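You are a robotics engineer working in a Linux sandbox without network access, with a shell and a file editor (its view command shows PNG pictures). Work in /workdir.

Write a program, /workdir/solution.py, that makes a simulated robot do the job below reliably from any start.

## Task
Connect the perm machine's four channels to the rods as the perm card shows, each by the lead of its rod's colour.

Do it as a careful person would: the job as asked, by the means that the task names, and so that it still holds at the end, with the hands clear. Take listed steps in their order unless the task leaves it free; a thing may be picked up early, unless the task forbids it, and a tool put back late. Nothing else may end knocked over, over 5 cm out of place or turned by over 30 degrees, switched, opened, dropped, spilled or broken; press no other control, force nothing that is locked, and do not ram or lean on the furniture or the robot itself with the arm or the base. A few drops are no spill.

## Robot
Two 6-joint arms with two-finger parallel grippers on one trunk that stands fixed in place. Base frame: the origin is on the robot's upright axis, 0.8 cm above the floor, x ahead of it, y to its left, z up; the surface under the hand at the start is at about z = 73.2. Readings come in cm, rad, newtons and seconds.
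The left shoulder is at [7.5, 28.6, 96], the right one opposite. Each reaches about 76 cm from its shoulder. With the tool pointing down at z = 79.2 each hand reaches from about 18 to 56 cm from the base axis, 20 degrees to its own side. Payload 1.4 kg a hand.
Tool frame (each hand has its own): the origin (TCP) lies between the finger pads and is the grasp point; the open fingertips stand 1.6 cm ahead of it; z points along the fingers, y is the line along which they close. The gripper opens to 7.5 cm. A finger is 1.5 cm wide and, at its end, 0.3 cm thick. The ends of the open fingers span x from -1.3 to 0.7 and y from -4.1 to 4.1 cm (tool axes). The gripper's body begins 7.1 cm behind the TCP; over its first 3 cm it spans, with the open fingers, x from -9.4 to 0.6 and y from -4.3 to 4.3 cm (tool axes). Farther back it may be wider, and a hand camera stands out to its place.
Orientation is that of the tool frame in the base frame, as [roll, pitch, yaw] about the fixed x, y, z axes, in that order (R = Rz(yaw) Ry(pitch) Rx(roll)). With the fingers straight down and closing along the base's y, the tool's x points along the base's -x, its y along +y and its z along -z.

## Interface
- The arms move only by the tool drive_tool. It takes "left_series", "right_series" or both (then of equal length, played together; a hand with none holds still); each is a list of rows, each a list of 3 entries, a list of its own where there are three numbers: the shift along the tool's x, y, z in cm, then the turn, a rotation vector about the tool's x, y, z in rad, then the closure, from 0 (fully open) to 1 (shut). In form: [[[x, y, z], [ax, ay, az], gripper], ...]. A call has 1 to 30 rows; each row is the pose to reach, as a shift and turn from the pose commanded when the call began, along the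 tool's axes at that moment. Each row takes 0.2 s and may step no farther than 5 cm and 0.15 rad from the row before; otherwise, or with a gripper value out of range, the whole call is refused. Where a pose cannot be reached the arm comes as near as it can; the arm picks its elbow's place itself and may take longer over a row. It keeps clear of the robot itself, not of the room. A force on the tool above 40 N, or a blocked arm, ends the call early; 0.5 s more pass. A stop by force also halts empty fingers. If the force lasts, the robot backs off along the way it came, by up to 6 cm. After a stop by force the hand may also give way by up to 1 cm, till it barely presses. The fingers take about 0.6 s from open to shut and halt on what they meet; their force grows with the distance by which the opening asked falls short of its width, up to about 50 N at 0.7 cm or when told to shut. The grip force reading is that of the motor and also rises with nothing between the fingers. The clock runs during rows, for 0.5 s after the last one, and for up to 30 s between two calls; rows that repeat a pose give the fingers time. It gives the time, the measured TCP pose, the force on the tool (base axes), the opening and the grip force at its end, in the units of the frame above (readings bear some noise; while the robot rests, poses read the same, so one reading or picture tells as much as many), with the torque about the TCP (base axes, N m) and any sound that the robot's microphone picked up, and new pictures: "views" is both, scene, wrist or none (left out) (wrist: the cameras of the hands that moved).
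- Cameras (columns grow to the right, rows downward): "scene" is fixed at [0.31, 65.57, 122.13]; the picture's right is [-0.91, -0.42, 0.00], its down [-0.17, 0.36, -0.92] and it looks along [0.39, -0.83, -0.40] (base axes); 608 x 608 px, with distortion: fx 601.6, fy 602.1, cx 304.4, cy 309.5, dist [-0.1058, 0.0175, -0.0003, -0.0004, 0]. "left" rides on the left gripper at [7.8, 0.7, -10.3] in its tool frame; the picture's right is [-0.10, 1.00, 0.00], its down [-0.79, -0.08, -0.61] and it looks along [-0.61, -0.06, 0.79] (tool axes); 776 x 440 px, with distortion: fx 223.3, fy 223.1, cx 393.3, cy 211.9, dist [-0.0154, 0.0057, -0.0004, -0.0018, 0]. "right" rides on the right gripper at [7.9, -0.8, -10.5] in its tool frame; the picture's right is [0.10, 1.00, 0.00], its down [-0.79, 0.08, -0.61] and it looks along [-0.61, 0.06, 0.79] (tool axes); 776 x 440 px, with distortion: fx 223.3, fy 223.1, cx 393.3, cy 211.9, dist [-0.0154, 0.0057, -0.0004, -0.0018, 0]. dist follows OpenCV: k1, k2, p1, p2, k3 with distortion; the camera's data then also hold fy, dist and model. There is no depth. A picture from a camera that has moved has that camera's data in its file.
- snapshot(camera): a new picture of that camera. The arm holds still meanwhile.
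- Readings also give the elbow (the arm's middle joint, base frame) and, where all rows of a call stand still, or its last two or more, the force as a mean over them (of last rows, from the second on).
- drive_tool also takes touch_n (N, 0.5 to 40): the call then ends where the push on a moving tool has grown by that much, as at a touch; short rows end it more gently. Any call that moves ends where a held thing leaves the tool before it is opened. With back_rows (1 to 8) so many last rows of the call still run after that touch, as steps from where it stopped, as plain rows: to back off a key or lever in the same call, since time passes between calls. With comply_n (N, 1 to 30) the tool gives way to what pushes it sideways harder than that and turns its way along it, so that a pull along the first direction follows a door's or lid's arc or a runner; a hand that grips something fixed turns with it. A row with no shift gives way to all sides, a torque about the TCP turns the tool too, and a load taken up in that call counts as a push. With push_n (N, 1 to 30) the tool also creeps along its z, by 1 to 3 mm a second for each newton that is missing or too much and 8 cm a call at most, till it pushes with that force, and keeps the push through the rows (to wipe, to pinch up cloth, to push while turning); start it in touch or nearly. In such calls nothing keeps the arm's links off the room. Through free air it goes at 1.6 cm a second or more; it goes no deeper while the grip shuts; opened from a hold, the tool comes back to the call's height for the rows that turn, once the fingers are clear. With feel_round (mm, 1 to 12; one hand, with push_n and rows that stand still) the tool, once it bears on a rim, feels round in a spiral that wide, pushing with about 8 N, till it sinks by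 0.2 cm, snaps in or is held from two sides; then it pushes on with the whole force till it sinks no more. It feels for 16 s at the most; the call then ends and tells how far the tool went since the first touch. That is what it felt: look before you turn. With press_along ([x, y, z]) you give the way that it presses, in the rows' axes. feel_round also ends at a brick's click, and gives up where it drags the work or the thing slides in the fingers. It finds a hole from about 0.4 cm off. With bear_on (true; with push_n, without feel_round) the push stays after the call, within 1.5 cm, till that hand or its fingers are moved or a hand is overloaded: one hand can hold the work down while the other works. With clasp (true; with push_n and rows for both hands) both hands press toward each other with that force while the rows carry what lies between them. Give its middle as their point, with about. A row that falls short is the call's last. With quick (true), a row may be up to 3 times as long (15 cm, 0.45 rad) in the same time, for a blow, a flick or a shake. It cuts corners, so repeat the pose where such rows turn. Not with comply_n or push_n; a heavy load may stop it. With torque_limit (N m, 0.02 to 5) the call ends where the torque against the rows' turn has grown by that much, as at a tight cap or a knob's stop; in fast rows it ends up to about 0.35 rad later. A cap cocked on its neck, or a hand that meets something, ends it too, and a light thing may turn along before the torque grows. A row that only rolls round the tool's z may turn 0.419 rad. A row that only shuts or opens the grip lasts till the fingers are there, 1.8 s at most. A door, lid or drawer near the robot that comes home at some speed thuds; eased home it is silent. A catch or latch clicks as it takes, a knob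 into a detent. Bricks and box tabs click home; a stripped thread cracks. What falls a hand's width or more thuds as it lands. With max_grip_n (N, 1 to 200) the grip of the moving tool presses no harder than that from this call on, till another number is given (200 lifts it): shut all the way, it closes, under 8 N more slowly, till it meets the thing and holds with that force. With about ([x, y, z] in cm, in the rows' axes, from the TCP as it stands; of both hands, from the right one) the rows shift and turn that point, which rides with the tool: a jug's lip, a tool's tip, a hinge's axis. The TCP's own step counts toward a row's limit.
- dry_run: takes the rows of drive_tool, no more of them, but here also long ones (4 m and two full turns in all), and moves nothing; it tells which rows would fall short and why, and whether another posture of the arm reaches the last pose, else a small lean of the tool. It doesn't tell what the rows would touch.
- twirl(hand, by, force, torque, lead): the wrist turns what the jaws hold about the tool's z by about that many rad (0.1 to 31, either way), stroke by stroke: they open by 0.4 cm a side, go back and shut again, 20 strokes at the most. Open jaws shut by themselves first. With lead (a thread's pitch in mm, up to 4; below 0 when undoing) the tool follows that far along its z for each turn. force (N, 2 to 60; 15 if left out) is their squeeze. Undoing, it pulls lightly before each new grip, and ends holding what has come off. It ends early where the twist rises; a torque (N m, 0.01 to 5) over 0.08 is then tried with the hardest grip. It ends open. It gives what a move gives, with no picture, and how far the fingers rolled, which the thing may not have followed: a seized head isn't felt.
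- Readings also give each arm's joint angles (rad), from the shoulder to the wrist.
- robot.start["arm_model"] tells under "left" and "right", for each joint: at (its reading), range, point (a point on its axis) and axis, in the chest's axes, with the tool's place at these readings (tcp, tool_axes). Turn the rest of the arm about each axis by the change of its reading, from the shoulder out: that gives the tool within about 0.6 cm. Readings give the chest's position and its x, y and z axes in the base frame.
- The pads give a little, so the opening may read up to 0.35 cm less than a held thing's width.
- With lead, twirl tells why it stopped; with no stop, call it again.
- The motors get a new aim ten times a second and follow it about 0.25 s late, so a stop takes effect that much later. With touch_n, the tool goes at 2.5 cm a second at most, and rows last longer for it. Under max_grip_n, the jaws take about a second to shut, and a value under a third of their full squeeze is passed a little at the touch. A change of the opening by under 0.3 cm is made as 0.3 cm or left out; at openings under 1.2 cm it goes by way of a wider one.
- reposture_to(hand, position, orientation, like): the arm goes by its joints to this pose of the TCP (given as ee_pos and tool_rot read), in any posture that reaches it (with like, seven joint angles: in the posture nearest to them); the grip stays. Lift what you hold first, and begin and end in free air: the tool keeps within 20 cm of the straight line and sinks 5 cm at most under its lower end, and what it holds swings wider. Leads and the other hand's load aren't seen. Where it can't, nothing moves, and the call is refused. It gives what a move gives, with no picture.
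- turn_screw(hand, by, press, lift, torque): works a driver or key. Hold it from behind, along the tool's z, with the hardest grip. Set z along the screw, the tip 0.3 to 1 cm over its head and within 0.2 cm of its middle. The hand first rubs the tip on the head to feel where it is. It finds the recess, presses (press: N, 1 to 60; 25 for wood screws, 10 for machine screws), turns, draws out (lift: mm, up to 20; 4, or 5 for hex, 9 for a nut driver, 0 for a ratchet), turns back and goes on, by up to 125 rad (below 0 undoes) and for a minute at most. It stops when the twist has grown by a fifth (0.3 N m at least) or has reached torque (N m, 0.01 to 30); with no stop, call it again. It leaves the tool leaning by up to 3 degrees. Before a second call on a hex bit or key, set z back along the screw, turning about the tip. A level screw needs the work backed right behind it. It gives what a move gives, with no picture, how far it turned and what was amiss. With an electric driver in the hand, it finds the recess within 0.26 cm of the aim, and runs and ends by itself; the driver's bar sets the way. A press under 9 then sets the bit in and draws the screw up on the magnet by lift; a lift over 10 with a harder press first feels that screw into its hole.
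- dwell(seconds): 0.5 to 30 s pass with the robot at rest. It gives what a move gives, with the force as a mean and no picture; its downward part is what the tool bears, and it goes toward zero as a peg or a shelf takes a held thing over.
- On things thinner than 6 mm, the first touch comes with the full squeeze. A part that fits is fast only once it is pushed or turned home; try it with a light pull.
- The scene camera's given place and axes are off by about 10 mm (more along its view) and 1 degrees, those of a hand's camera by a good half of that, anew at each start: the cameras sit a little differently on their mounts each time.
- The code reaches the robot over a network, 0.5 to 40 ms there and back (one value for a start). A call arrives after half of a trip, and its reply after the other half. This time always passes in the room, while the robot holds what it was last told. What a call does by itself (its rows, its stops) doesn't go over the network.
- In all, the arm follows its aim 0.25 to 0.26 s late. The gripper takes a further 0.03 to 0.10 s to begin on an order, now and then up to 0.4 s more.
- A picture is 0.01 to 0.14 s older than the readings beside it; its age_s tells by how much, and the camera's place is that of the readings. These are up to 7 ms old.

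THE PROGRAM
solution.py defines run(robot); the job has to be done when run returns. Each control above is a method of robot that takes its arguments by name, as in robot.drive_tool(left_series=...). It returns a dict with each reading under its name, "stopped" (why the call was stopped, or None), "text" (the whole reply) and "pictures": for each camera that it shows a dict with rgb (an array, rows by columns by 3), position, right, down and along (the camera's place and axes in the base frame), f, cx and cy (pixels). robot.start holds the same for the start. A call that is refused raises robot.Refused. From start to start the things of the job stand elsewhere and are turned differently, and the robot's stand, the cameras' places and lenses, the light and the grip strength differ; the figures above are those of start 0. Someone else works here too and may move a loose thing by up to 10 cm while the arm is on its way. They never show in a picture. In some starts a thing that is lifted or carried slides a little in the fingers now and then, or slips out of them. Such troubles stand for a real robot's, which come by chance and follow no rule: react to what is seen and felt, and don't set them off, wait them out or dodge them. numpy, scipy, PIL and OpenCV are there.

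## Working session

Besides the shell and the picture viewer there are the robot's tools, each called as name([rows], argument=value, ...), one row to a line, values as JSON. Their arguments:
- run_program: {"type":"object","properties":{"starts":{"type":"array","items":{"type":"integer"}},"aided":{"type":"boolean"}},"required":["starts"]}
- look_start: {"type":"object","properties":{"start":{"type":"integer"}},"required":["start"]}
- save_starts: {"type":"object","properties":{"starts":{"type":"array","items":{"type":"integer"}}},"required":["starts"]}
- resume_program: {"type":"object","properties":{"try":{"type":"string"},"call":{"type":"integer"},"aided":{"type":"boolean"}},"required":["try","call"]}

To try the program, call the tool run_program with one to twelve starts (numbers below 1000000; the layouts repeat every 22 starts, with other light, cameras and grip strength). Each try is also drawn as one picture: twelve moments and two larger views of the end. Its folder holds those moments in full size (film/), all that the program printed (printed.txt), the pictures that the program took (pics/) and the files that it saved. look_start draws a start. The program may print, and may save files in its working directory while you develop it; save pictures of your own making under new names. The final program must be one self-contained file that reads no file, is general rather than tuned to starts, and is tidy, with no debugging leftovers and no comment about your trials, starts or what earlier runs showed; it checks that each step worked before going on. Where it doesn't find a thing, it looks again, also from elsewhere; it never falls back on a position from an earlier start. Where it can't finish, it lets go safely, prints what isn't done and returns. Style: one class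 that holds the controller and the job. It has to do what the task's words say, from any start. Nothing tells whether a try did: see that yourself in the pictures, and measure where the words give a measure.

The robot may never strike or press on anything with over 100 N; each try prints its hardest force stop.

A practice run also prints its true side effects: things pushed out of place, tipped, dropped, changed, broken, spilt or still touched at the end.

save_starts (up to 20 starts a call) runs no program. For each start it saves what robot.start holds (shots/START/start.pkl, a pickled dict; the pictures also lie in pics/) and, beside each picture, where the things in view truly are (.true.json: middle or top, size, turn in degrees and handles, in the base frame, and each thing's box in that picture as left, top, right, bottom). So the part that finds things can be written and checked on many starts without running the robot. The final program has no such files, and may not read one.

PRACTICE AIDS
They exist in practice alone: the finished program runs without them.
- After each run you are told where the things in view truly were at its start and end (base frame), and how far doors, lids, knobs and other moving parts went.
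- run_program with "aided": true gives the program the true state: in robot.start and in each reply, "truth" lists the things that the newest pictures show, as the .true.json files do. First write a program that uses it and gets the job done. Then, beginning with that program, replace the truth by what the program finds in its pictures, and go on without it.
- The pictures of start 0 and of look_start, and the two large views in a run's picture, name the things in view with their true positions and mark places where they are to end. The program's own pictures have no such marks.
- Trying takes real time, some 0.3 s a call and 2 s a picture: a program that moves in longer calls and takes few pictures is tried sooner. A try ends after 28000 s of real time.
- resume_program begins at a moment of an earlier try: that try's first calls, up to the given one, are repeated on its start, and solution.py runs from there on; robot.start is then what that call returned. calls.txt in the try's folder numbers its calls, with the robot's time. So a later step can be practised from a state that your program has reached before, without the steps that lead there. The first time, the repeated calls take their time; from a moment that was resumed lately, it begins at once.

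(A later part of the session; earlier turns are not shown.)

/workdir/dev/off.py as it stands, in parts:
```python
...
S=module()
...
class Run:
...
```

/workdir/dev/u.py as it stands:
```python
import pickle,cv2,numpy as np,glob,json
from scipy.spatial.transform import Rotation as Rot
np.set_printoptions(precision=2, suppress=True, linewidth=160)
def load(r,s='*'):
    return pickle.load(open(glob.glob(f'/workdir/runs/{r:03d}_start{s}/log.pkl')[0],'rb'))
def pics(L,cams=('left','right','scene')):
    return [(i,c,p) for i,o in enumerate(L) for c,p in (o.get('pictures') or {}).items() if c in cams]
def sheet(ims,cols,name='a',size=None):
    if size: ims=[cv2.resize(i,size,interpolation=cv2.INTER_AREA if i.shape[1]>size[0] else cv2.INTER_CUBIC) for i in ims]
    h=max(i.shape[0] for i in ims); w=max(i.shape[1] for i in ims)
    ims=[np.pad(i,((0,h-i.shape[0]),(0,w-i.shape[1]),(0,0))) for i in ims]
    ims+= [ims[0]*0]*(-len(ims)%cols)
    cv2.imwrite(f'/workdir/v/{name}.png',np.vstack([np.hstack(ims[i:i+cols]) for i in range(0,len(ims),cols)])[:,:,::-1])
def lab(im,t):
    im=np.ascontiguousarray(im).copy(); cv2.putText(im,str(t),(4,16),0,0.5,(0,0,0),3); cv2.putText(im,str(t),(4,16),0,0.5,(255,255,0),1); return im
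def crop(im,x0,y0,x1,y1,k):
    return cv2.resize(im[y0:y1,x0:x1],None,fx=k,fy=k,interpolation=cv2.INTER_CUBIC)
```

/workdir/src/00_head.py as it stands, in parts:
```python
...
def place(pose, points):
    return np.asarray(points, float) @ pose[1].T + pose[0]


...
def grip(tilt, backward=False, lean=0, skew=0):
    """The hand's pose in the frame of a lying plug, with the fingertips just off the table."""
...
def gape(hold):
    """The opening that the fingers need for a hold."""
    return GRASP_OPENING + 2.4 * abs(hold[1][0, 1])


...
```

```bash
cd /workdir; cat src/60_* src/80_*; cat dev/wrap.py
```

```text
    # ------------------------------------------------------------------ planning

    def sockets(self, colour):
        return [("machine", self.card.index(colour)), ("holder", self.rods.index(colour))]

    def colour_of(self, socket):
        return (self.card if socket[0] == "machine" else self.rods)[socket[1]]

    def open_sockets(self, colour):
        return [socket for socket in self.sockets(colour) if socket not in self.seated]

    def socket_pose(self, socket, depth):
        """The pose of a plug whose pin is this deep in a socket."""
        return compose(self.pose(socket[0]), self.seat(socket[1], PIN - depth))

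    def push_torques(self, hand, motors, socket):
        """The joint torques for each newton of push along a socket."""
        return self.jacobian(hand, motors, (2, 0, -3.6))[:3].T @ self.pose(socket[0])[1][:, 0] / 100

    def serving_cost(self, hand, socket):
        """How awkward it is for a hand to push a plug into a socket that may yield; infinite if it can't."""
        motors = self.reach(hand, compose(self.socket_pose(socket, HOME_DEPTH + 3), grip(*DIRECT)), margin=.12)
        before = compose(self.socket_pose(socket, -2), grip(*DIRECT))
        if motors is None or motors[2] < .55 or self.reach(hand, before, motors) is None:
            return np.inf
        pushing = motors + 22 * self.push_torques(hand, motors, socket) / STIFFNESS
        low, high = self.arms[hand].limits
        if (pushing < low + .1).any() or (pushing > high - .1).any():
            return np.inf
        return motors[0] ** 2 + 3 * max(0, .9 - motors[2])

    def grasp_cost(self, hand, pose, hold, plug, care=1):
        """How risky it is to take a plug in this pose with this hold; infinite if the hand can't."""
        target, margin = compose(pose, hold), .04 + .05 * care
        points = place(target, self.hand_points(gape(hold)))
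        gap = self.clearance(points)
        if gap < .05 + .3 * care or place(target, HOUSING)[:, 2].min() < self.state[TABLE] + .3:
            return np.inf
        if care and self.clearance(np.linspace(pose[0], place(target, self.arms[hand].camera[0]) + 6 * UP, 12)) < -.3:
            return np.inf
        motors = self.reach(hand, target, margin=margin)
        if motors is None or motors[2] < .4 * care or self.reach(hand, shifted(target, 6 * UP), motors, margin) is None:
            return np.inf
        box = -PLUG_HALF - [BOOT, 0, 0], PLUG_HALF + [PIN, 0, 0]
        others = [box_distance(place(invert(other.pose), points), *box).min()
                  for other in self.loose if other is not plug]
        return .5 / gap + 2 * np.clip(.5 - min(others, default=1), 0, 1)

    def tried(self, plug, hand, way):
        """The cost of doing again what has been done with a plug in about this place."""
        return sum(.15 + 1.2 * ((old.hand, old.way) == (hand, way)) for old, where in self.attempts
                   if old.plug.colour == plug.colour and norm(where - plug.pose[0]) < 4)

    def drawn_out(self, step):
        """How far the plug of a pinned lead has to go for all the lead to lie before the units."""
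        before, outward = (15, 8) if step.plug is step.pin.plug else (20, 27)
        origin, axes = step.plug.pose
        y = origin[1] + outward * (1 if step.socket[0] == "machine" else -1)
        return np.array([max(31, self.bench()[0] - before), y, origin[2]]), axes

    def staging(self, step, near):
        """The handiest clear spot near a pose from which a step's plug can go to its socket, or None."""
        plug, middle = step.plug, self.bench()
        spots = lattice(np.arange(max(30, middle[0] - 20), middle[0] + 4, 2.), middle[1] + np.arange(-38, 39, 2.),
                        np.radians(np.arange(-100, 101, 20)))
        ahead = np.c_[np.cos(spots[:, 2]), np.sin(spots[:, 2])]
        aside = ahead[:, ::-1] * [-1, 1]
        room = np.min([self.room((spots[:, :2] + x * ahead + y * aside)[None])[0]
                       for x, y in ((-2, 0), (0, -1), (0, 1), (2, 0))], 0)
        moves = spots[:, :2] - near[0][:2]
        turning = abs((spots[:, 2] - heading(near) + np.pi) % (2 * np.pi) - np.pi)
        along = moves @ near[1][:2, 0]
        costs = .7 * turning + .04 * norm(moves) + .05 * np.maximum(-along, 0) + np.maximum(1.5 - room, 0)
        if len(self.open_sockets(plug.colour)) == 2 and any(unit != step.socket[0] for unit, _ in self.seated):
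            costs += .15 * np.maximum(along - 2, 0)  # the other plug would be drawn under seated ones
        costs += .2 * np.maximum(8 - self.before_units(spots * [1, 1, 0] + self.state[TABLE] * UP), 0)
        margin = self.on_table(spots)
        costs += np.where(margin > 0, .1 * np.maximum(4 - margin, 0), np.inf)
        for socket in self.seated:
            arch = place(self.socket_pose(socket, HOME_DEPTH), lattice((-3, -6, -9), [0], [0]))[:, :2]
            costs += .5 * np.maximum(6 - norm((spots[:, :2] - 2 * ahead)[:, None] - arch).min(1), 0)
            if self.colour_of(socket) == plug.colour:
                costs[norm(spots[:, :2] - 5 * ahead - arch[1]) > CORD - 10] = np.inf
        servers = [hand for hand in SIDE if self.serving_cost(hand, step.socket) < np.inf]
        for i in np.argsort(costs)[:900]:
            origin = np.array([*spots[i, :2], self.state[TABLE] + PLUG_HALF[2]])
            poses = [(origin, axes_of(spots[i, 2] + spring)) for spring in (.4, -.4, 0)]
            if costs[i] < np.inf and any(
                    abs(spots[i, 2] - self.bearing(hand, origin)) < 1.75
                    and all(self.grasp_cost(hand, pose, grip(*DIRECT), plug) < .4 for pose in poses)
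                    for hand in servers) and self.grasp_cost(step.hand, poses[2], grip(*step.way[:2]), plug) < .6:
                return poses[2]
        return None

    def bearing(self, hand, point):
        outward = point - self.arms[hand].points[0]
        return np.arctan2(outward[1], outward[0])

    def ends(self, colour):
        """A lead's loose plugs, each with its socket: the left plug goes to the machine."""
        sockets = self.open_sockets(colour)
        plugs = sorted((plug for plug in self.loose if plug.colour == colour), key=lambda plug: -plug.quality)
        plugs = sorted(plugs[:len(sockets)], key=lambda plug: -plug.pose[0][1])
        if len(plugs) == 1 and len(sockets) == 2 and plugs[0].pose[0][1] < self.bench()[1]:
            sockets = sockets[1:]
        return list(zip(plugs, sockets))

    def covering_cost(self, plug, socket):
        """How much a cord that arches out of this socket would be in the way to the other loose plugs."""
        mouth = place(self.pose(socket[0]), SOCKETS[socket[1]])
        inward = -1 if socket[0] == "machine" else 1
        span = 20
        if len(self.open_sockets(plug.colour)) == 1:
            span = 3 + np.ptp([place(self.pose(unit), SOCKETS[index])[1] for unit, index in self.sockets(plug.colour)])
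        cost = 0
        for other, (behind, weights) in itertools.product(self.loose, ((0, (8, 4, 4, 2)), (11, (3.5, 1.2, 1.2, 0)))):
            before, inside = (place(other.pose, [-behind, 0, 0]) - mouth)[:2] * [-1, inward]
            if other is not plug and inside < span:
                cost += np.clip(1 + inside / 5, 0, 1) * np.interp(before, (4, 8, 12, 24 - .7 * behind), weights)
        return cost

    def pinning(self, colour):
        """The unit that stands on a loose lead, the plug beside it, and how far in the cord lies; or None."""
        ends = self.ends(colour)
        for plug, (unit, _) in ends:
            cord = place(invert(self.pose(unit)), np.linspace(ends[0][0].pose[0], ends[-1][0].pose[0], 90))
            depth = cord[abs(cord[:, 1]) < UNIT_WIDTH / 2, 0].max(initial=-1)
            if depth > 0 and self.before_units(plug.pose[0]) < 0:
                return SimpleNamespace(unit=unit, plug=plug, depth=depth)
        return None

    def tipping_pose(self, hand, unit):
        """Where a hand takes the holder by its outer rod's cap, or leans on the top of the machine's front."""
        pose = level(self.pose(unit))
        if unit == "holder":
            return compose(pose, shifted(grip(35), SOCKETS[-1] + [1, 0, 0]))
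        skew = np.clip(np.degrees(self.bearing(hand, pose[0]) - heading(pose)), -35, 35)
        return compose(pose, shifted(grip(70, skew=skew), [.3, 0, UNIT_HEIGHT[unit] - 2.1]))

    def options(self, plug, socket):
        """The best ways to go on with a plug: into its socket, or first to a spot where that can be done.

        A cord on which a unit stands is freed before all else; a plug close under the sockets is moved early.
        """
        covering, pin = self.covering_cost(plug, socket), self.pinning(plug.colour)
        under = min(norm(place(self.pose(unit), SOCKETS)[:, :2] - plug.pose[0][:2]).min() for unit in UNITS)
        detour = -4 if pin and pin.plug is plug else np.interp(under, (6, 8), (.5, 2 + covering))
        detours = dict.fromkeys(SIDE, detour)
        helped = [hand for hand in SIDE if pin and pin.depth > 1.5 and self.reach(
            OTHER[hand], shifted(self.tipping_pose(OTHER[hand], pin.unit), [2, 0, 2])) is not None]
        detours.update({hand: -16 if pin.plug is plug else -10 for hand in helped})
        ways = [(covering + self.serving_cost(hand, socket), hand, DIRECT) for hand in SIDE]
        for hand, *way in itertools.product(SIDE, (0, 20, 35), (False, True), (0, 20, -20), (0, 30, -30)):
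            awkward = np.abs(way) @ [.005, 0, .05, .05] + .3 * self.bearing(hand, plug.pose[0]) ** 2
            ways.append((detours[hand] + awkward, hand, tuple(way)))
        steps = [new_step(cost + self.tried(plug, hand, way) + .3 * (hand not in self.at_work),
                          hand, plug, socket, way, pin=hand in helped and pin) for cost, hand, way in ways]
        feasible = []
        for step in sorted(steps, key=lambda step: (step.way != DIRECT, step.cost)):
            step.cost += self.grasp_cost(step.hand, plug.pose, grip(*step.way), plug)
            feasible += [step] * bool(step.cost < np.inf)
            if len(feasible) == 8:
                break
        return feasible

    def strains(self, start, goal):
        """Whether fingers that sweep over the table from start to goal could pull a connected lead taut."""
        for colour in COLOURS:
            boots = np.array([self.socket_pose(socket, -2)[0] for socket in self.sockets(colour)])
            if not self.open_sockets(colour) and norm(boots - start).sum() < CORD < norm(boots - goal).sum():
                return True
        return False

    def hauls(self, cord, length):
        """Paths for a piece of cord that draw the plug which lies this far ahead to its place, best first."""
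        shift = -np.clip(length + 3, 9, 16) * cord[1][:, 0]
        shift[0] = max(30, min(cord[0][0] + shift[0], self.bench()[0] - 14)) - cord[0][0]
        return [[shifted(cord, part * shift + height * UP) for height in (2, .5)] for part in (1, .8, .6)]

    def hoists(self, cord, pivot, unit):
        """Paths for a piece of cord, round its lead's other end, that lift a hanging plug and lay it by a unit."""
        radius, side = .95 * norm(cord[0] - pivot), 1 if unit == "machine" else -1
        along, paths = axes_of(side * np.pi / 2), []
        for ahead, before in ((.05, 9), (-.2, 9), (-.2, 12)):
            high = pivot + radius * np.array([ahead, .35 * side, .91]), axes_of(0, -.45) @ along
            back = np.clip(pivot[0] - self.bench()[0] + before, 0, .9 * radius)
            x, y = pivot[:2] + [-back, side * np.sqrt((.95 * radius) ** 2 - back ** 2)]
            paths.append([high, (np.array([x, y, self.state[TABLE] + 2]), along)])
        return paths

    def tows(self, socket, end, shots, cost):
        """The best way, if any, to bring a plug into the open by its cord; with no `end`, it hangs off the table."""
        self.colour = self.colour_of(socket)
        pieces = [piece for height in (.3, 1, 1.7) for piece in self.cord_pieces(shots, self.state[TABLE] + height)]
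        steps, hanging = [], end is None
        others = [plug.pose for plug, _ in self.ends(self.colour)]
        others += [self.socket_pose(other, 0) for other in self.sockets(self.colour) if other != socket]
        if hanging:
            end = min((piece[0] for piece in pieces), key=lambda point: point[0], default=None)
        for piece in pieces:
            pose = facing(piece, piece[0] - others[0][0] if hanging else end - piece[0])
            cord, length = SimpleNamespace(colour=self.colour, pose=pose), norm(end - piece[0])
            paths = self.hoists(pose, others[0][0], socket[0]) if hanging else self.hauls(pose, length)
            risk = cost + .1 * abs(length - 7 * (not hanging)) + 3 * self.crowding(shots, pose)
            paths = [path for path in paths if not self.strains(pose[0], path[-1][0])]
            for (rank, path), hand, *way in itertools.product(enumerate(paths), SIDE, (20, 0, 40), (False, True)):
                steps.append(new_step(risk + .2 * rank + self.tried(cord, hand, way), hand, cord, socket, way, path))
        for step in sorted(steps, key=lambda step: step.cost)[:400]:
            if all(self.grasp_cost(step.hand, pose, grip(*step.way), None) < .6
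                   for pose in [step.plug.pose] + step.tow):
                return [step]
        return []

    def choose(self, shots):
        """The best next step; None if there is none, or if it takes more shots to tell."""
        steps = []
        for colour in self.card:
            found = {socket: plug for plug, socket in self.ends(colour)}
            for socket in self.open_sockets(colour):
                if socket in found:
                    options = self.options(found[socket], socket)
                    if not options and len(shots) < 3:
                        return None
                    steps += options or self.tows(socket, found[socket].pose[0], shots, 2)
                elif colour in self.glimpses:
                    steps += self.tows(socket, self.glimpses[colour][1], shots, 12)
                else:
                    steps += self.tows(socket, None, shots, -3)
        for number, step in enumerate(sorted(steps, key=lambda step: step.cost)):
            if step.way == DIRECT or step.tow:
                return step
            step.spot = number < 25 and self.staging(step, self.drawn_out(step) if step.pin else step.plug.pose)
            if step.spot:
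                return step
        return None

    def doubtful(self):
        """The sockets whose plugs may not be home: those that stand out or, if a snap is wanting, all."""
        wanting = len(self.seated) > self.sounds.count("snap") - self.sounds.count("pop")
        return [socket for socket, depth in self.seated.items() if wanting or depth < SHALLOW]

    def choose_push(self):
        """A step that pushes the likeliest of those plugs once more, or None."""
        steps = []
        for socket, hand in itertools.product(self.doubtful(), SIDE):
            depth = self.seated[socket]
            plug = SimpleNamespace(colour=self.colour_of(socket), pose=level(self.socket_pose(socket, depth)))
            cost = 5 * depth + self.serving_cost(hand, socket) + self.tried(plug, hand, DIRECT)
            if cost < np.inf and self.pushed.count(socket) < (3 if depth < SHALLOW else 1):
                steps.append(new_step(cost, hand, plug, socket))
        return min(steps, key=lambda step: step.cost, default=None)

    # ------------------------------------------------------------------ the job

    def perform(self, step):
        """Take a step's plug and lay it on its spot, plug it in, or push it home where it sticks."""
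        hand, socket = step.hand, step.socket
        self.note("STEP", (step.plug.colour, hand, step.way), socket, step.cost, step.plug.pose[0], step.spot and (step.spot[0], round(np.degrees(heading(step.spot)))))  #D
        self.attempts.append((step, step.plug.pose[0]))
        if step.tow:
            self.note("NOTE tow")  #D
            return self.tow(step)
        if socket in self.seated:
            self.note("NOTE push again", self.seated[socket])  #D
            del self.seated[socket]
            self.pushed.append(socket)
            self.pick(hand, step.plug, grip(*DIRECT))
            if not self.push_home(hand, socket):
                raise Trouble("the plug has left its socket")
        else:
            self.pick(hand, step.plug, grip(*step.way))
            self.slide(hand, shifted(self.hand_pose(hand), 4 * UP), hold=3, learn=False)
            self.check_hold(self.observe(hand), .15)
            if step.spot and step.pin:
                self.free_lead(step)
            if step.spot:
                return self.put_down(hand, step.spot)
            self.plug_in(hand, socket)
        self.let_go(hand, 1.5)
        self.seated[socket] = HOME_DEPTH

    def recover(self, step):
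        """After a step has failed, leave its plug in the socket or on the table and lift the hand clear."""
        hand = step.hand
        if self.holding == hand and self.opening(hand) > HELD_OPENING - .4:
            tip = self.pin_place(hand, step.socket)
            if .3 < tip[0] < 3 and norm(tip[1:]) < 1:
                self.seated[step.socket] = tip[0]
            else:
                below = level(compose(self.hand_pose(hand), self.pose("held")))
                below[0][2] = self.state[TABLE] + PLUG_HALF[2]
                for spot in filter(None, (self.staging(step, below), below)):
                    with suppress(Trouble):
                        return self.put_down(hand, spot)
        self.let_go(hand)

    def next_step(self, troubled):
        """Look round, the more closely after trouble, and choose what to do; None if there is nothing."""
        if troubled or len(self.seated) == 8 or self.choose_push():
            self.inspect()
        step = self.choose_push()
        for views in (4, 8) if troubled else (1, 3, 8):
            if step is None and len(self.seated) < 8:
                step = self.choose(self.scan(views))
        return step

    def wire(self):
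        troubled = False
        while len(self.attempts) < 30:
            self.mark("step")  #D
            step = self.next_step(troubled)
            if step is None and (troubled or len(self.seated) == 8):
                return
            troubled = step is None
            try:
                if step:
                    self.perform(step)
            except Trouble as trouble:
                self.note("TROUBLE", trouble)  #D
                print(f"The {step.plug.colour} lead: {trouble}.")
                self.recover(step)
                troubled = True

    def report(self):
        if not self.card:
            print("Not done: no lead is connected.")
            return
        wanting = [socket for colour in self.card for socket in self.open_sockets(colour)]
        for socket in wanting:
            print(f"Not done: the {self.colour_of(socket)} lead isn't plugged into the {socket[0]}.")
        if self.doubtful():
            print("Not sure: a plug may not be quite home.")
        elif not wanting:
            print("Done: the four channels are connected to the rods as the card shows.")
        print("seated", len(self.seated), "steps", len(self.attempts), self.sounds.replace("snap", "s"), np.array(list(self.seated.values())))  #D

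    def work(self):
        try:
            self.survey()
            self.wire()
        except Trouble as trouble:
            print(f"Stopped: {trouble}.")
        self.finish()

    def finish(self):
        for hand in sorted(self.at_work):
            with suppress(Trouble):
                self.park(hand)
        self.report()


def run(robot):
    PermJob(robot).work()


import pickle, copy, time, traceback
np.set_printoptions(precision=2, suppress=True, linewidth=200)


class Tap:
    def __init__(s, robot):
        s.r = robot; s.start = robot.start; s.Refused = robot.Refused; s.n = 0

    def __getattr__(s, name):
        def call(**kw):
            s.n += 1
            return getattr(s.r, name)(**kw)
        return call


class Dev(PermJob):
    def __init__(s, robot, saved=None):
        s.log = []; s.text = []; s.npic = 0
        if saved:
            s.__dict__.update(saved); s.robot = Tap(robot); s.robot.n = saved['calls']
        else:
            super().__init__(Tap(robot))
        s.mark('start')

    def frozen(s):
        d = {k: v for k, v in s.__dict__.items() if k not in ('robot', 'log', 'text', 'npic')}
        d['reading'] = {k: v for k, v in s.reading.items() if k != 'pictures'}
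        d['calls'] = s.robot.n
        return copy.deepcopy(d)

    def note(s, *a):
        s.text.append(f"[c{s.robot.n} p{s.npic - 1} {s.reading['time_s']:.0f}s] " + ' '.join(f'{x:.2f}' if isinstance(x, (float, np.floating)) else str(x) for x in a))

    def mark(s, tag):
        s.note('MARK', tag); s.log.append(('mark', s.robot.n, s.frozen()))

    def look(s, hand):
        shot = super().look(hand); s.npic += 1
        d = s.frozen(); d.pop('cords', None)
        s.log.append(('shot', s.robot.n, {k: v for k, v in shot.__dict__.items() if k not in ('rgb', 'smooth', 'masks')}, d))
        return shot

    def take(s, reply):
        super().take(reply)
        if reply.get('stopped') or 'out of reach' in reply['text']:
            s.note('STOP', reply.get('stopped'), [k for k in reply if 'reach' in k])
        extra = {k: v for k, v in reply.items() if 'sound' in k or 'hear' in k}
        if extra: s.note('SOUND', extra)
        s.log.append(('move', s.robot.n, {k: v for k, v in reply.items() if k not in ('pictures',)},
                      {h: (a.command.copy(), a.sag.copy(), a.friction.copy()) for h, a in s.arms.items()}))

    def save(s):
        pickle.dump(s.log, open('log.pkl', 'wb')); open('notes.txt', 'w').write('\n'.join(s.text) + '\n')


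def run(robot):
    job = Dev(robot, SAVED and pickle.loads(__import__('zlib').decompress(__import__('base64').b64decode(SAVED))))
    try:
        experiment(job)
    except Exception:
        job.note(traceback.format_exc()); print(traceback.format_exc()[-600:])
    finally:
        job.save()
```

```bash
cd /workdir; ls runs | tail -15; cat dev/off.py; cat dev/steps.py; grep -n -B12 -A6 "STOP" runs/027_start72/notes.txt | cut -c1-220; grep -n -B12 -A6 "STOP" runs/027_start73/notes.txt | cut -c1-220
```

```text
026_start85
026_start87
026_start99
027_start101
027_start109
027_start131
027_start144
027_start68
027_start72
027_start73
027_start75
027_start76
027_start80
028_start76
029_start76
from u import *
import types,time
def module():
    m=types.ModuleType('sol'); exec(compile(''.join(open(f).read() for f in sorted(glob.glob('/workdir/src/[0-9]*.py'))),'sol','exec'),m.__dict__); return m
S=module()
class Fake:
    def __init__(s,start): s.start=start
    def snapshot(s,camera): return s.now
def overlay(job,shot,frame,state=None,k=4,pad=15):
    state=job.state if state is None else state
    P,n,t,_=job.outlines(shot,frame,state); uv=job.project(shot,job.camera(shot,frame,state),P)
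    if not len(uv): uv=np.array([[388,200.]])
    x0,y0=np.maximum(uv.min(0)-pad,0).astype(int); x1,y1=(uv.max(0)+pad).astype(int)
    im=crop(np.clip(shot.rgb,0,255).astype(np.uint8),x0,y0,x1,y1,k)
    for u in uv: cv2.circle(im,tuple(((u-[x0,y0]+.5)*k).astype(int)),1,(255,0,255),-1)
    return im[::-1,::-1]
class Run:
    def __init__(s,r,st='*'):
        s.dir=sorted(glob.glob(f'/workdir/runs/{r:03d}_start{st}'))[0]; s.log=pickle.load(open(s.dir+'/log.pkl','rb'))
        s.shots=[e for e in s.log if e[0]=='shot']; s.moves=[e for e in s.log if e[0]=='move']
        fs=[f for f in glob.glob(s.dir+'/pics/*.png') if 'scene' not in f]
        s.files=sorted(fs,key=lambda f:int(f.split('/')[-1].split('_')[0]))[-len(s.shots):]
    def rgb(s,i): return cv2.imread(s.files[i])[:,:,::-1]
    def at(s,i):
        _,n,meta,d=s.shots[i]; job=S.PermJob.__new__(S.PermJob); job.__dict__.update(pickle.loads(pickle.dumps(d)))
        job.robot=Fake(None); job.robot.now={'pictures':{meta['hand']:dict(rgb=s.rgb(i),f=meta['focal'][0],fy=meta['focal'][1],cx=meta['centre'][0],cy=meta['centre'][1],dist=meta['dist'])}}
        job.note=print; job.mark=print
        for a in job.arms.values():
            if not hasattr(a,'grey'): a.grey=np.array([1.15,.98,.88])*400; a.lash=np.zeros(6)
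        return job,job.look(meta['hand'])
    def show(s,idx,cols=6,box=None,k=2,name='a'):
        if box is None: sheet([lab(cv2.resize(s.rgb(i)[::-1,::-1],None,fx=k/4,fy=k/4,interpolation=cv2.INTER_AREA),i) for i in idx],cols,name)
        else: sheet([lab(crop(np.ascontiguousarray(s.rgb(i)[::-1,::-1]),*box,k),i) for i in idx],cols,name)
NEAR=(310,180,470,320)
import sys,glob,re
for d in sorted(glob.glob(f'/workdir/runs/{int(sys.argv[1]):03d}_start{sys.argv[2] if len(sys.argv)>2 else "*"}')):
    o=d.split('/')[-1]+':'
    for l in open(d+'/notes.txt'):
        h=re.match(r'\[(c\d+) (p-?\d+)',l); h=h and h.group(1)+h.group(2)
        if '] STEP' in l:
            m=re.search(r"\('(\w)\w+', '(\w)\w+', \((.*?)\)\) \('(\w)\w+', (\d)",l)
            if m: o+=f" {m[1]}{m[2].upper()}{m[4]}{m[5]}"+('' if m[3].startswith('45') else '~'+m[3].replace(', False, ','f').replace(', True, ','b'))
            else: o+=' '+l.strip()[:90]
        elif 'TROUBLE' in l: o+=f" [{h} {l.split('TROUBLE ')[1].strip()}]"
        elif 'SOUND' in l: s=l.split("'")[3]; o+='✓' if s=='snap' else f'<{s} {h}>'
        elif 'STOP' in l: o+=f"<{'blk' if 'blocked' in l else 'force' if 'limit' in l else 'reach' if 'None' in l else 'LEFT TOOL' if 'left the tool' in l else l.split('STOP')[1][:90]} {h}>"
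        elif 'HELD again' in l: o+=f'(h {h})'
        elif 'NOTE raised' in l: o+='' if o.endswith('^') else '^'
        elif 'NOTE haul' in l: o+='H'
        elif 'NO STEP' in l or 'Error' in l or 'Trouble' in l or 'NOTE' in l: o+=' !!'+l.strip()[:120]
    print(o[:1300])
7-[c37 p16 84s] plug 48 1.00 0.49 [ 46.27 -20.51   0.62  -1.5   -0.01  -0.04]
8-[c38 p16 86s] settle [-0.07  0.04 -0.08]
9-[c39 p16 88s] width 1.32 59.10
10-[c41 p17 90s] held 46 0.80 0.82 [ 0.17  0.04 -1.6   3.14 -0.61 -0.  ] 1.30
11-[c45 p17 100s] MARK step
12-[c50 p19 112s] scan 2 r(30.6,6.6,134) b(38.7,-14.7,-79) g(37.9,-20.1,-79) y(34.8,20.5,97) y(43.9,-24.0,-94) b(30.6,30.8,100) r(43.3,-36.2,-83) g(44.7,24.9,85) ['machine', 'holder']
13-[c50 p19 112s] STEP ('green', 'left', (0, False, -20, 0)) ('machine', 1) 7.30 [44.73 24.93 74.86] (array([34.  , 28.05, 74.89]), 80)
14-[c54 p20 127s] hover [-0.06  0.06 -0.03] 1.23
15-[c54 p20 127s] finger place 0.00 0
16-[c56 p21 130s] plug 45 0.84 0.30 [44.64 24.94  0.67  1.5   0.   -0.01]
17-[c57 p21 132s] settle [0.04 0.23 0.19]
18-[c59 p21 135s] settle [-0.05 -0.07  0.13]
19:[c60 p21 136s] STOP stopped in row 1 (left hand): the force on the tool passed its limit at 40 N (the readings are from after the stop); the commanded pose is now the measured one []
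20-[c60 p21 136s] width 1.32 59.30
21-[c62 p22 138s] held 59 0.58 0.59 [ 0.29 -0.02 -1.46  0.   -0.   -0.  ] 1.32
22-[c62 p22 138s] HELD again 59 0.63 0.62 [ 0.31 -0.03 -1.5   0.    0.01 -0.  ] 1.32
23-[c66 p22 148s] MARK step
24-[c68 p23 153s] scan 1 r(30.7,6.6,133) y(34.9,20.4,99) g(34.0,28.2,79) b(38.7,-14.7,-77) b(30.6,30.8,100) g(37.5,-17.6,-83) y(43.8,-23.9,-96) r(43.2,-36.0,-82) ['machine', 'holder']
25-[c68 p23 153s] STEP ('yellow', 'right', (45, False, 0, 0)) ('machine', 2) 7.86 [34.86 20.43 74.98] None
1-[c0 p-1 0s] MARK start
2-[c28 p12 66s] MARK step
3-[c32 p14 73s] scan 2 b(34.9,-25.8,-95) y(39.4,-25.6,-91) r(30.5,6.6,90) g(44.4,-21.8,-105) r(30.4,-39.7,-91) b(39.3,20.1,83) y(49.6,18.9,76) g(42.8,23.6,86) ['machine', 'holder']
4-[c32 p14 73s] STEP ('green', 'right', (20, False, 20, 30)) ('holder', 0) 3.61 [ 44.44 -21.77  74.75] (array([ 38.  , -31.13,  74.83]), -60)
5-[c34 p15 96s] hover [-0.11 -0.05 -0.01] 1.44
6-[c34 p15 96s] finger place 0.00 0
7-[c36 p16 99s] plug 59 0.90 0.35 [ 44.3  -21.79   0.62  -1.82  -0.     0.01]
8-[c37 p16 101s] settle [ 0.17 -0.26  0.36]
9-[c39 p16 104s] settle [-0.05  0.12  0.37]
10-[c41 p16 108s] settle [-0.14  0.06  0.27]
11:[c42 p16 108s] STOP stopped in row 1 (right hand): the force on the tool passed its limit at 40 N (the readings are from after the stop); the commanded pose is now the measured one []
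12-[c42 p16 108s] width 2.31 0.10
13-[c42 p16 108s] TROUBLE the fingers didn't shut on the plug alone
14-[c44 p16 112s] MARK step
15-[c47 p17 119s] depth ('machine', 0) 44 0.48 0.00 0.40 [ 0.38 -0.02 -0.02]
16-[c47 p17 119s] depth ('machine', 1) 49 0.29 0.00 0.40 [ 0.4  -0.   -0.01]
17-[c47 p17 119s] depth ('machine', 2) 58 0.10 0.00 -0.90 [-0.94 -0.   -0.  ]
```

```bash
cd /workdir/dev; cat > t30.py <<'E'
from off import *
np.set_printoptions(precision=2,suppress=True,linewidth=200)
for st,cs in ((72,range(55,63)),(73,range(35,44))):
    r=Run(27,st)
    for m in r.moves:
        if m[1] in cs:
            h='left' if st==72 else 'right'
            print(st,m[1],m[2][h+'_ee_pos'],m[2][h+'_force'],m[2][h+'_width'],m[2]['stopped'] and 'STOP')
for lean,skew in ((0,0),(20,0),(20,30)):
  for tilt in (0,20,35):
    g=S.grip(tilt,False,lean,skew)
    out=[]
    for op in (S.gape(g),1.3):
        f=S.FINGER+[0,op/2,0]; p=S.place(g,np.vstack([f,f*[1,-1,1]]))
        out.append((p[:20,2].min()+.68,p[20:,2].min()+.68))
    print(lean,skew,tilt,np.array(out).ravel())
E
python t30.py; cd ..; python - <<'E'
import glob,re,collections
# outcome of leaned grasps
n=collections.Counter()
for d in sorted(glob.glob('/workdir/runs/02[2-9]_*')):
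    L=open(d+'/notes.txt').read().split('] STEP')[1:]
    for s in L:
        m=re.match(r" \('(\w+)', '(\w+)', [\(\[](.*?)[\)\]]\)",s)
        if not m: continue
        w=m[3].split(', ')
        if len(w)<4: continue
        s=s.split('MARK step')[0]
        key=(w[0]=='45',abs(int(w[2])),abs(int(w[3])))
        n[key,'n']+=1
        if 'TROUBLE' in s: n[key,'trouble']+=1
        if 'passed its limit' in s: n[key,'force']+=1
        if key[1] or key[2]: print(d[-12:],m[3],re.findall(r'settle (\[.*\])',s)[-1:],re.findall(r'width (\S+)',s),re.findall('TROUBLE (.*)',s), 'FORCE' if 'passed its limit' in s else '')
print(sorted(n.items()))
E
```

```text
72 55 [45.96, 23.91, 79.27] [-0.4, 0.8, 2.9] 2.73 None
72 57 [45.7, 24.21, 77.47] [-1.8, -1.0, 6.6] 2.73 None
72 58 [46.33, 23.87, 78.9] [-1.3, 0.3, -3.3] 2.73 None
72 59 [46.05, 24.16, 77.48] [-1.5, 0.0, 6.6] 2.73 None
72 60 [46.14, 24.1, 77.36] [0.8, -0.1, 1.0] 1.32 STOP
72 61 [45.97, 24.05, 81.33] [-1.0, -0.6, -3.4] 1.32 None
73 35 [44.93, -20.51, 79.15] [0.1, 0.8, 3.9] 3.81 None
73 37 [44.69, -20.35, 77.58] [-1.7, -0.6, 7.2] 3.81 None
73 38 [45.21, -20.07, 78.71] [-0.4, -1.2, -3.8] 3.81 None
73 39 [45.02, -20.02, 77.55] [-2.2, -1.4, 9.9] 3.81 None
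73 40 [44.97, -20.04, 78.27] [0.3, -0.9, -3.7] 3.81 None
73 41 [45.03, -19.94, 77.55] [-4.2, -0.9, 12.0] 3.81 None
73 42 [45.23, -19.95, 77.43] [-0.8, -0.2, 3.4] 2.31 STOP
73 43 [45.55, -19.91, 77.61] [-0.1, -0.6, 0.6] 3.11 None
0 0 0 [0.15 0.15 0.15 0.15]
0 0 20 [0.15 0.15 0.15 0.15]
0 0 35 [0.15 0.15 0.15 0.15]
20 0 0 [ 0.78 -0.24  0.54 -0.  ]
20 0 20 [ 0.78 -0.24  0.54 -0.  ]
20 0 35 [ 0.78 -0.24  0.54 -0.  ]
20 30 0 [ 0.98 -0.44  0.54 -0.  ]
20 30 20 [ 0.98 -0.44  0.54 -0.  ]
20 30 35 [ 0.98 -0.44  0.54 -0.  ]
/023_start21 35, False, -20, -30 ['[-0.19  0.36  0.03]'] ['1.33'] [] 
s/023_start7 35, False, 20, 0 ['[0.31 0.9  1.33]'] [] ['the hand was stopped on its way'] FORCE
/024_start54 35, False, 0, 30 ['[-0.17 -0.13 -0.15]'] ['1.30'] [] 
/026_start70 0, False, 20, 0 ['[ 0.03 -0.07  0.12]'] ['1.33'] [] 
/026_start70 0, True, -20, 0 ['[-0.09 -0.08  0.25]'] ['1.31'] [] 
/026_start71 0, True, 20, 0 ['[ 0.14 -0.18 -0.08]'] ['1.44'] [] 
/026_start85 20, True, 20, 0 ['[ 0.06 -0.    0.22]'] ['1.33'] [] 
/026_start85 0, True, -20, 0 ['[ 0.02 -0.02  0.17]'] ['1.33'] [] 
/026_start87 0, False, -20, 0 [] [] ["the plug isn't where it was"] 
/026_start99 0, True, 20, 0 ['[-0.14  0.17  0.01]'] ['1.29'] [] 
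027_start109 35, True, -20, 0 ['[-0.1   0.35  0.03]'] ['1.32'] ["the plug didn't get to its place"] 
027_start131 35, False, -20, -30 ['[ 0.04 -0.09  0.29]'] ['0.00'] ["the fingers didn't shut on the plug alone"] 
027_start131 35, False, -20, -30 ['[ 0.22 -0.28  0.35]'] ['0.00'] ["the fingers didn't shut on the plug alone"] 
027_start131 35, False, -20, -30 ['[-0.09  0.33 -0.04]'] ['1.26'] [] 
/027_start72 0, False, -20, 0 ['[-0.05 -0.07  0.13]'] ['1.32'] [] FORCE
/027_start73 20, False, 20, 30 ['[-0.14  0.06  0.27]'] ['2.31'] ["the fingers didn't shut on the plug alone"] FORCE
/027_start73 0, True, 20, 0 ['[0.07 0.07 0.15]'] ['1.29'] [] 
/027_start76 0, False, 20, 0 ['[0.01 0.02 0.15]'] ['1.33'] [] 
/027_start76 0, True, 20, 0 [] [] ["the plug isn't where it was"] 
/027_start76 20, False, 20, 0 ['[-0.04 -0.03  0.03]'] ['1.33'] [] 
/027_start76 0, True, -20, 0 ['[ 0.06  0.04 -0.07]'] ['1.80'] ["the fingers didn't shut on the plug alone"] 
/027_start76 0, False, -20, 0 ['[-0.02  0.02 -0.04]'] ['1.80'] ["the fingers didn't shut on the plug alone"] 
/027_start76 35, False, 20, 0 [] [] ["the plug isn't where it was"] 
/027_start76 20, False, -20, 0 [] [] ["the plug isn't where it was"] 
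/027_start76 35, False, -20, 0 ['[ 0.16 -0.06  0.04]'] ['1.77'] ["the fingers didn't shut on the plug alone"] 
/027_start76 0, False, 0, -30 ['[ 0.09 -0.2  -0.05]'] ['1.33'] [] 
[(((False, 0, 0), 'n'), 97), (((False, 0, 0), 'trouble'), 6), (((False, 0, 30), 'n'), 2), (((False, 20, 0), 'force'), 2), (((False, 20, 0), 'n'), 19), (((False, 20, 0), 'trouble'), 9), (((False, 20, 30), 'force'), 1), (((False, 20, 30), 'n'), 5), (((False, 20, 30), 'trouble'), 3), (((True, 0, 0), 'force'), 1), (((True, 0, 0), 'n'), 324), (((True, 0, 0), 'trouble'), 20)]
```

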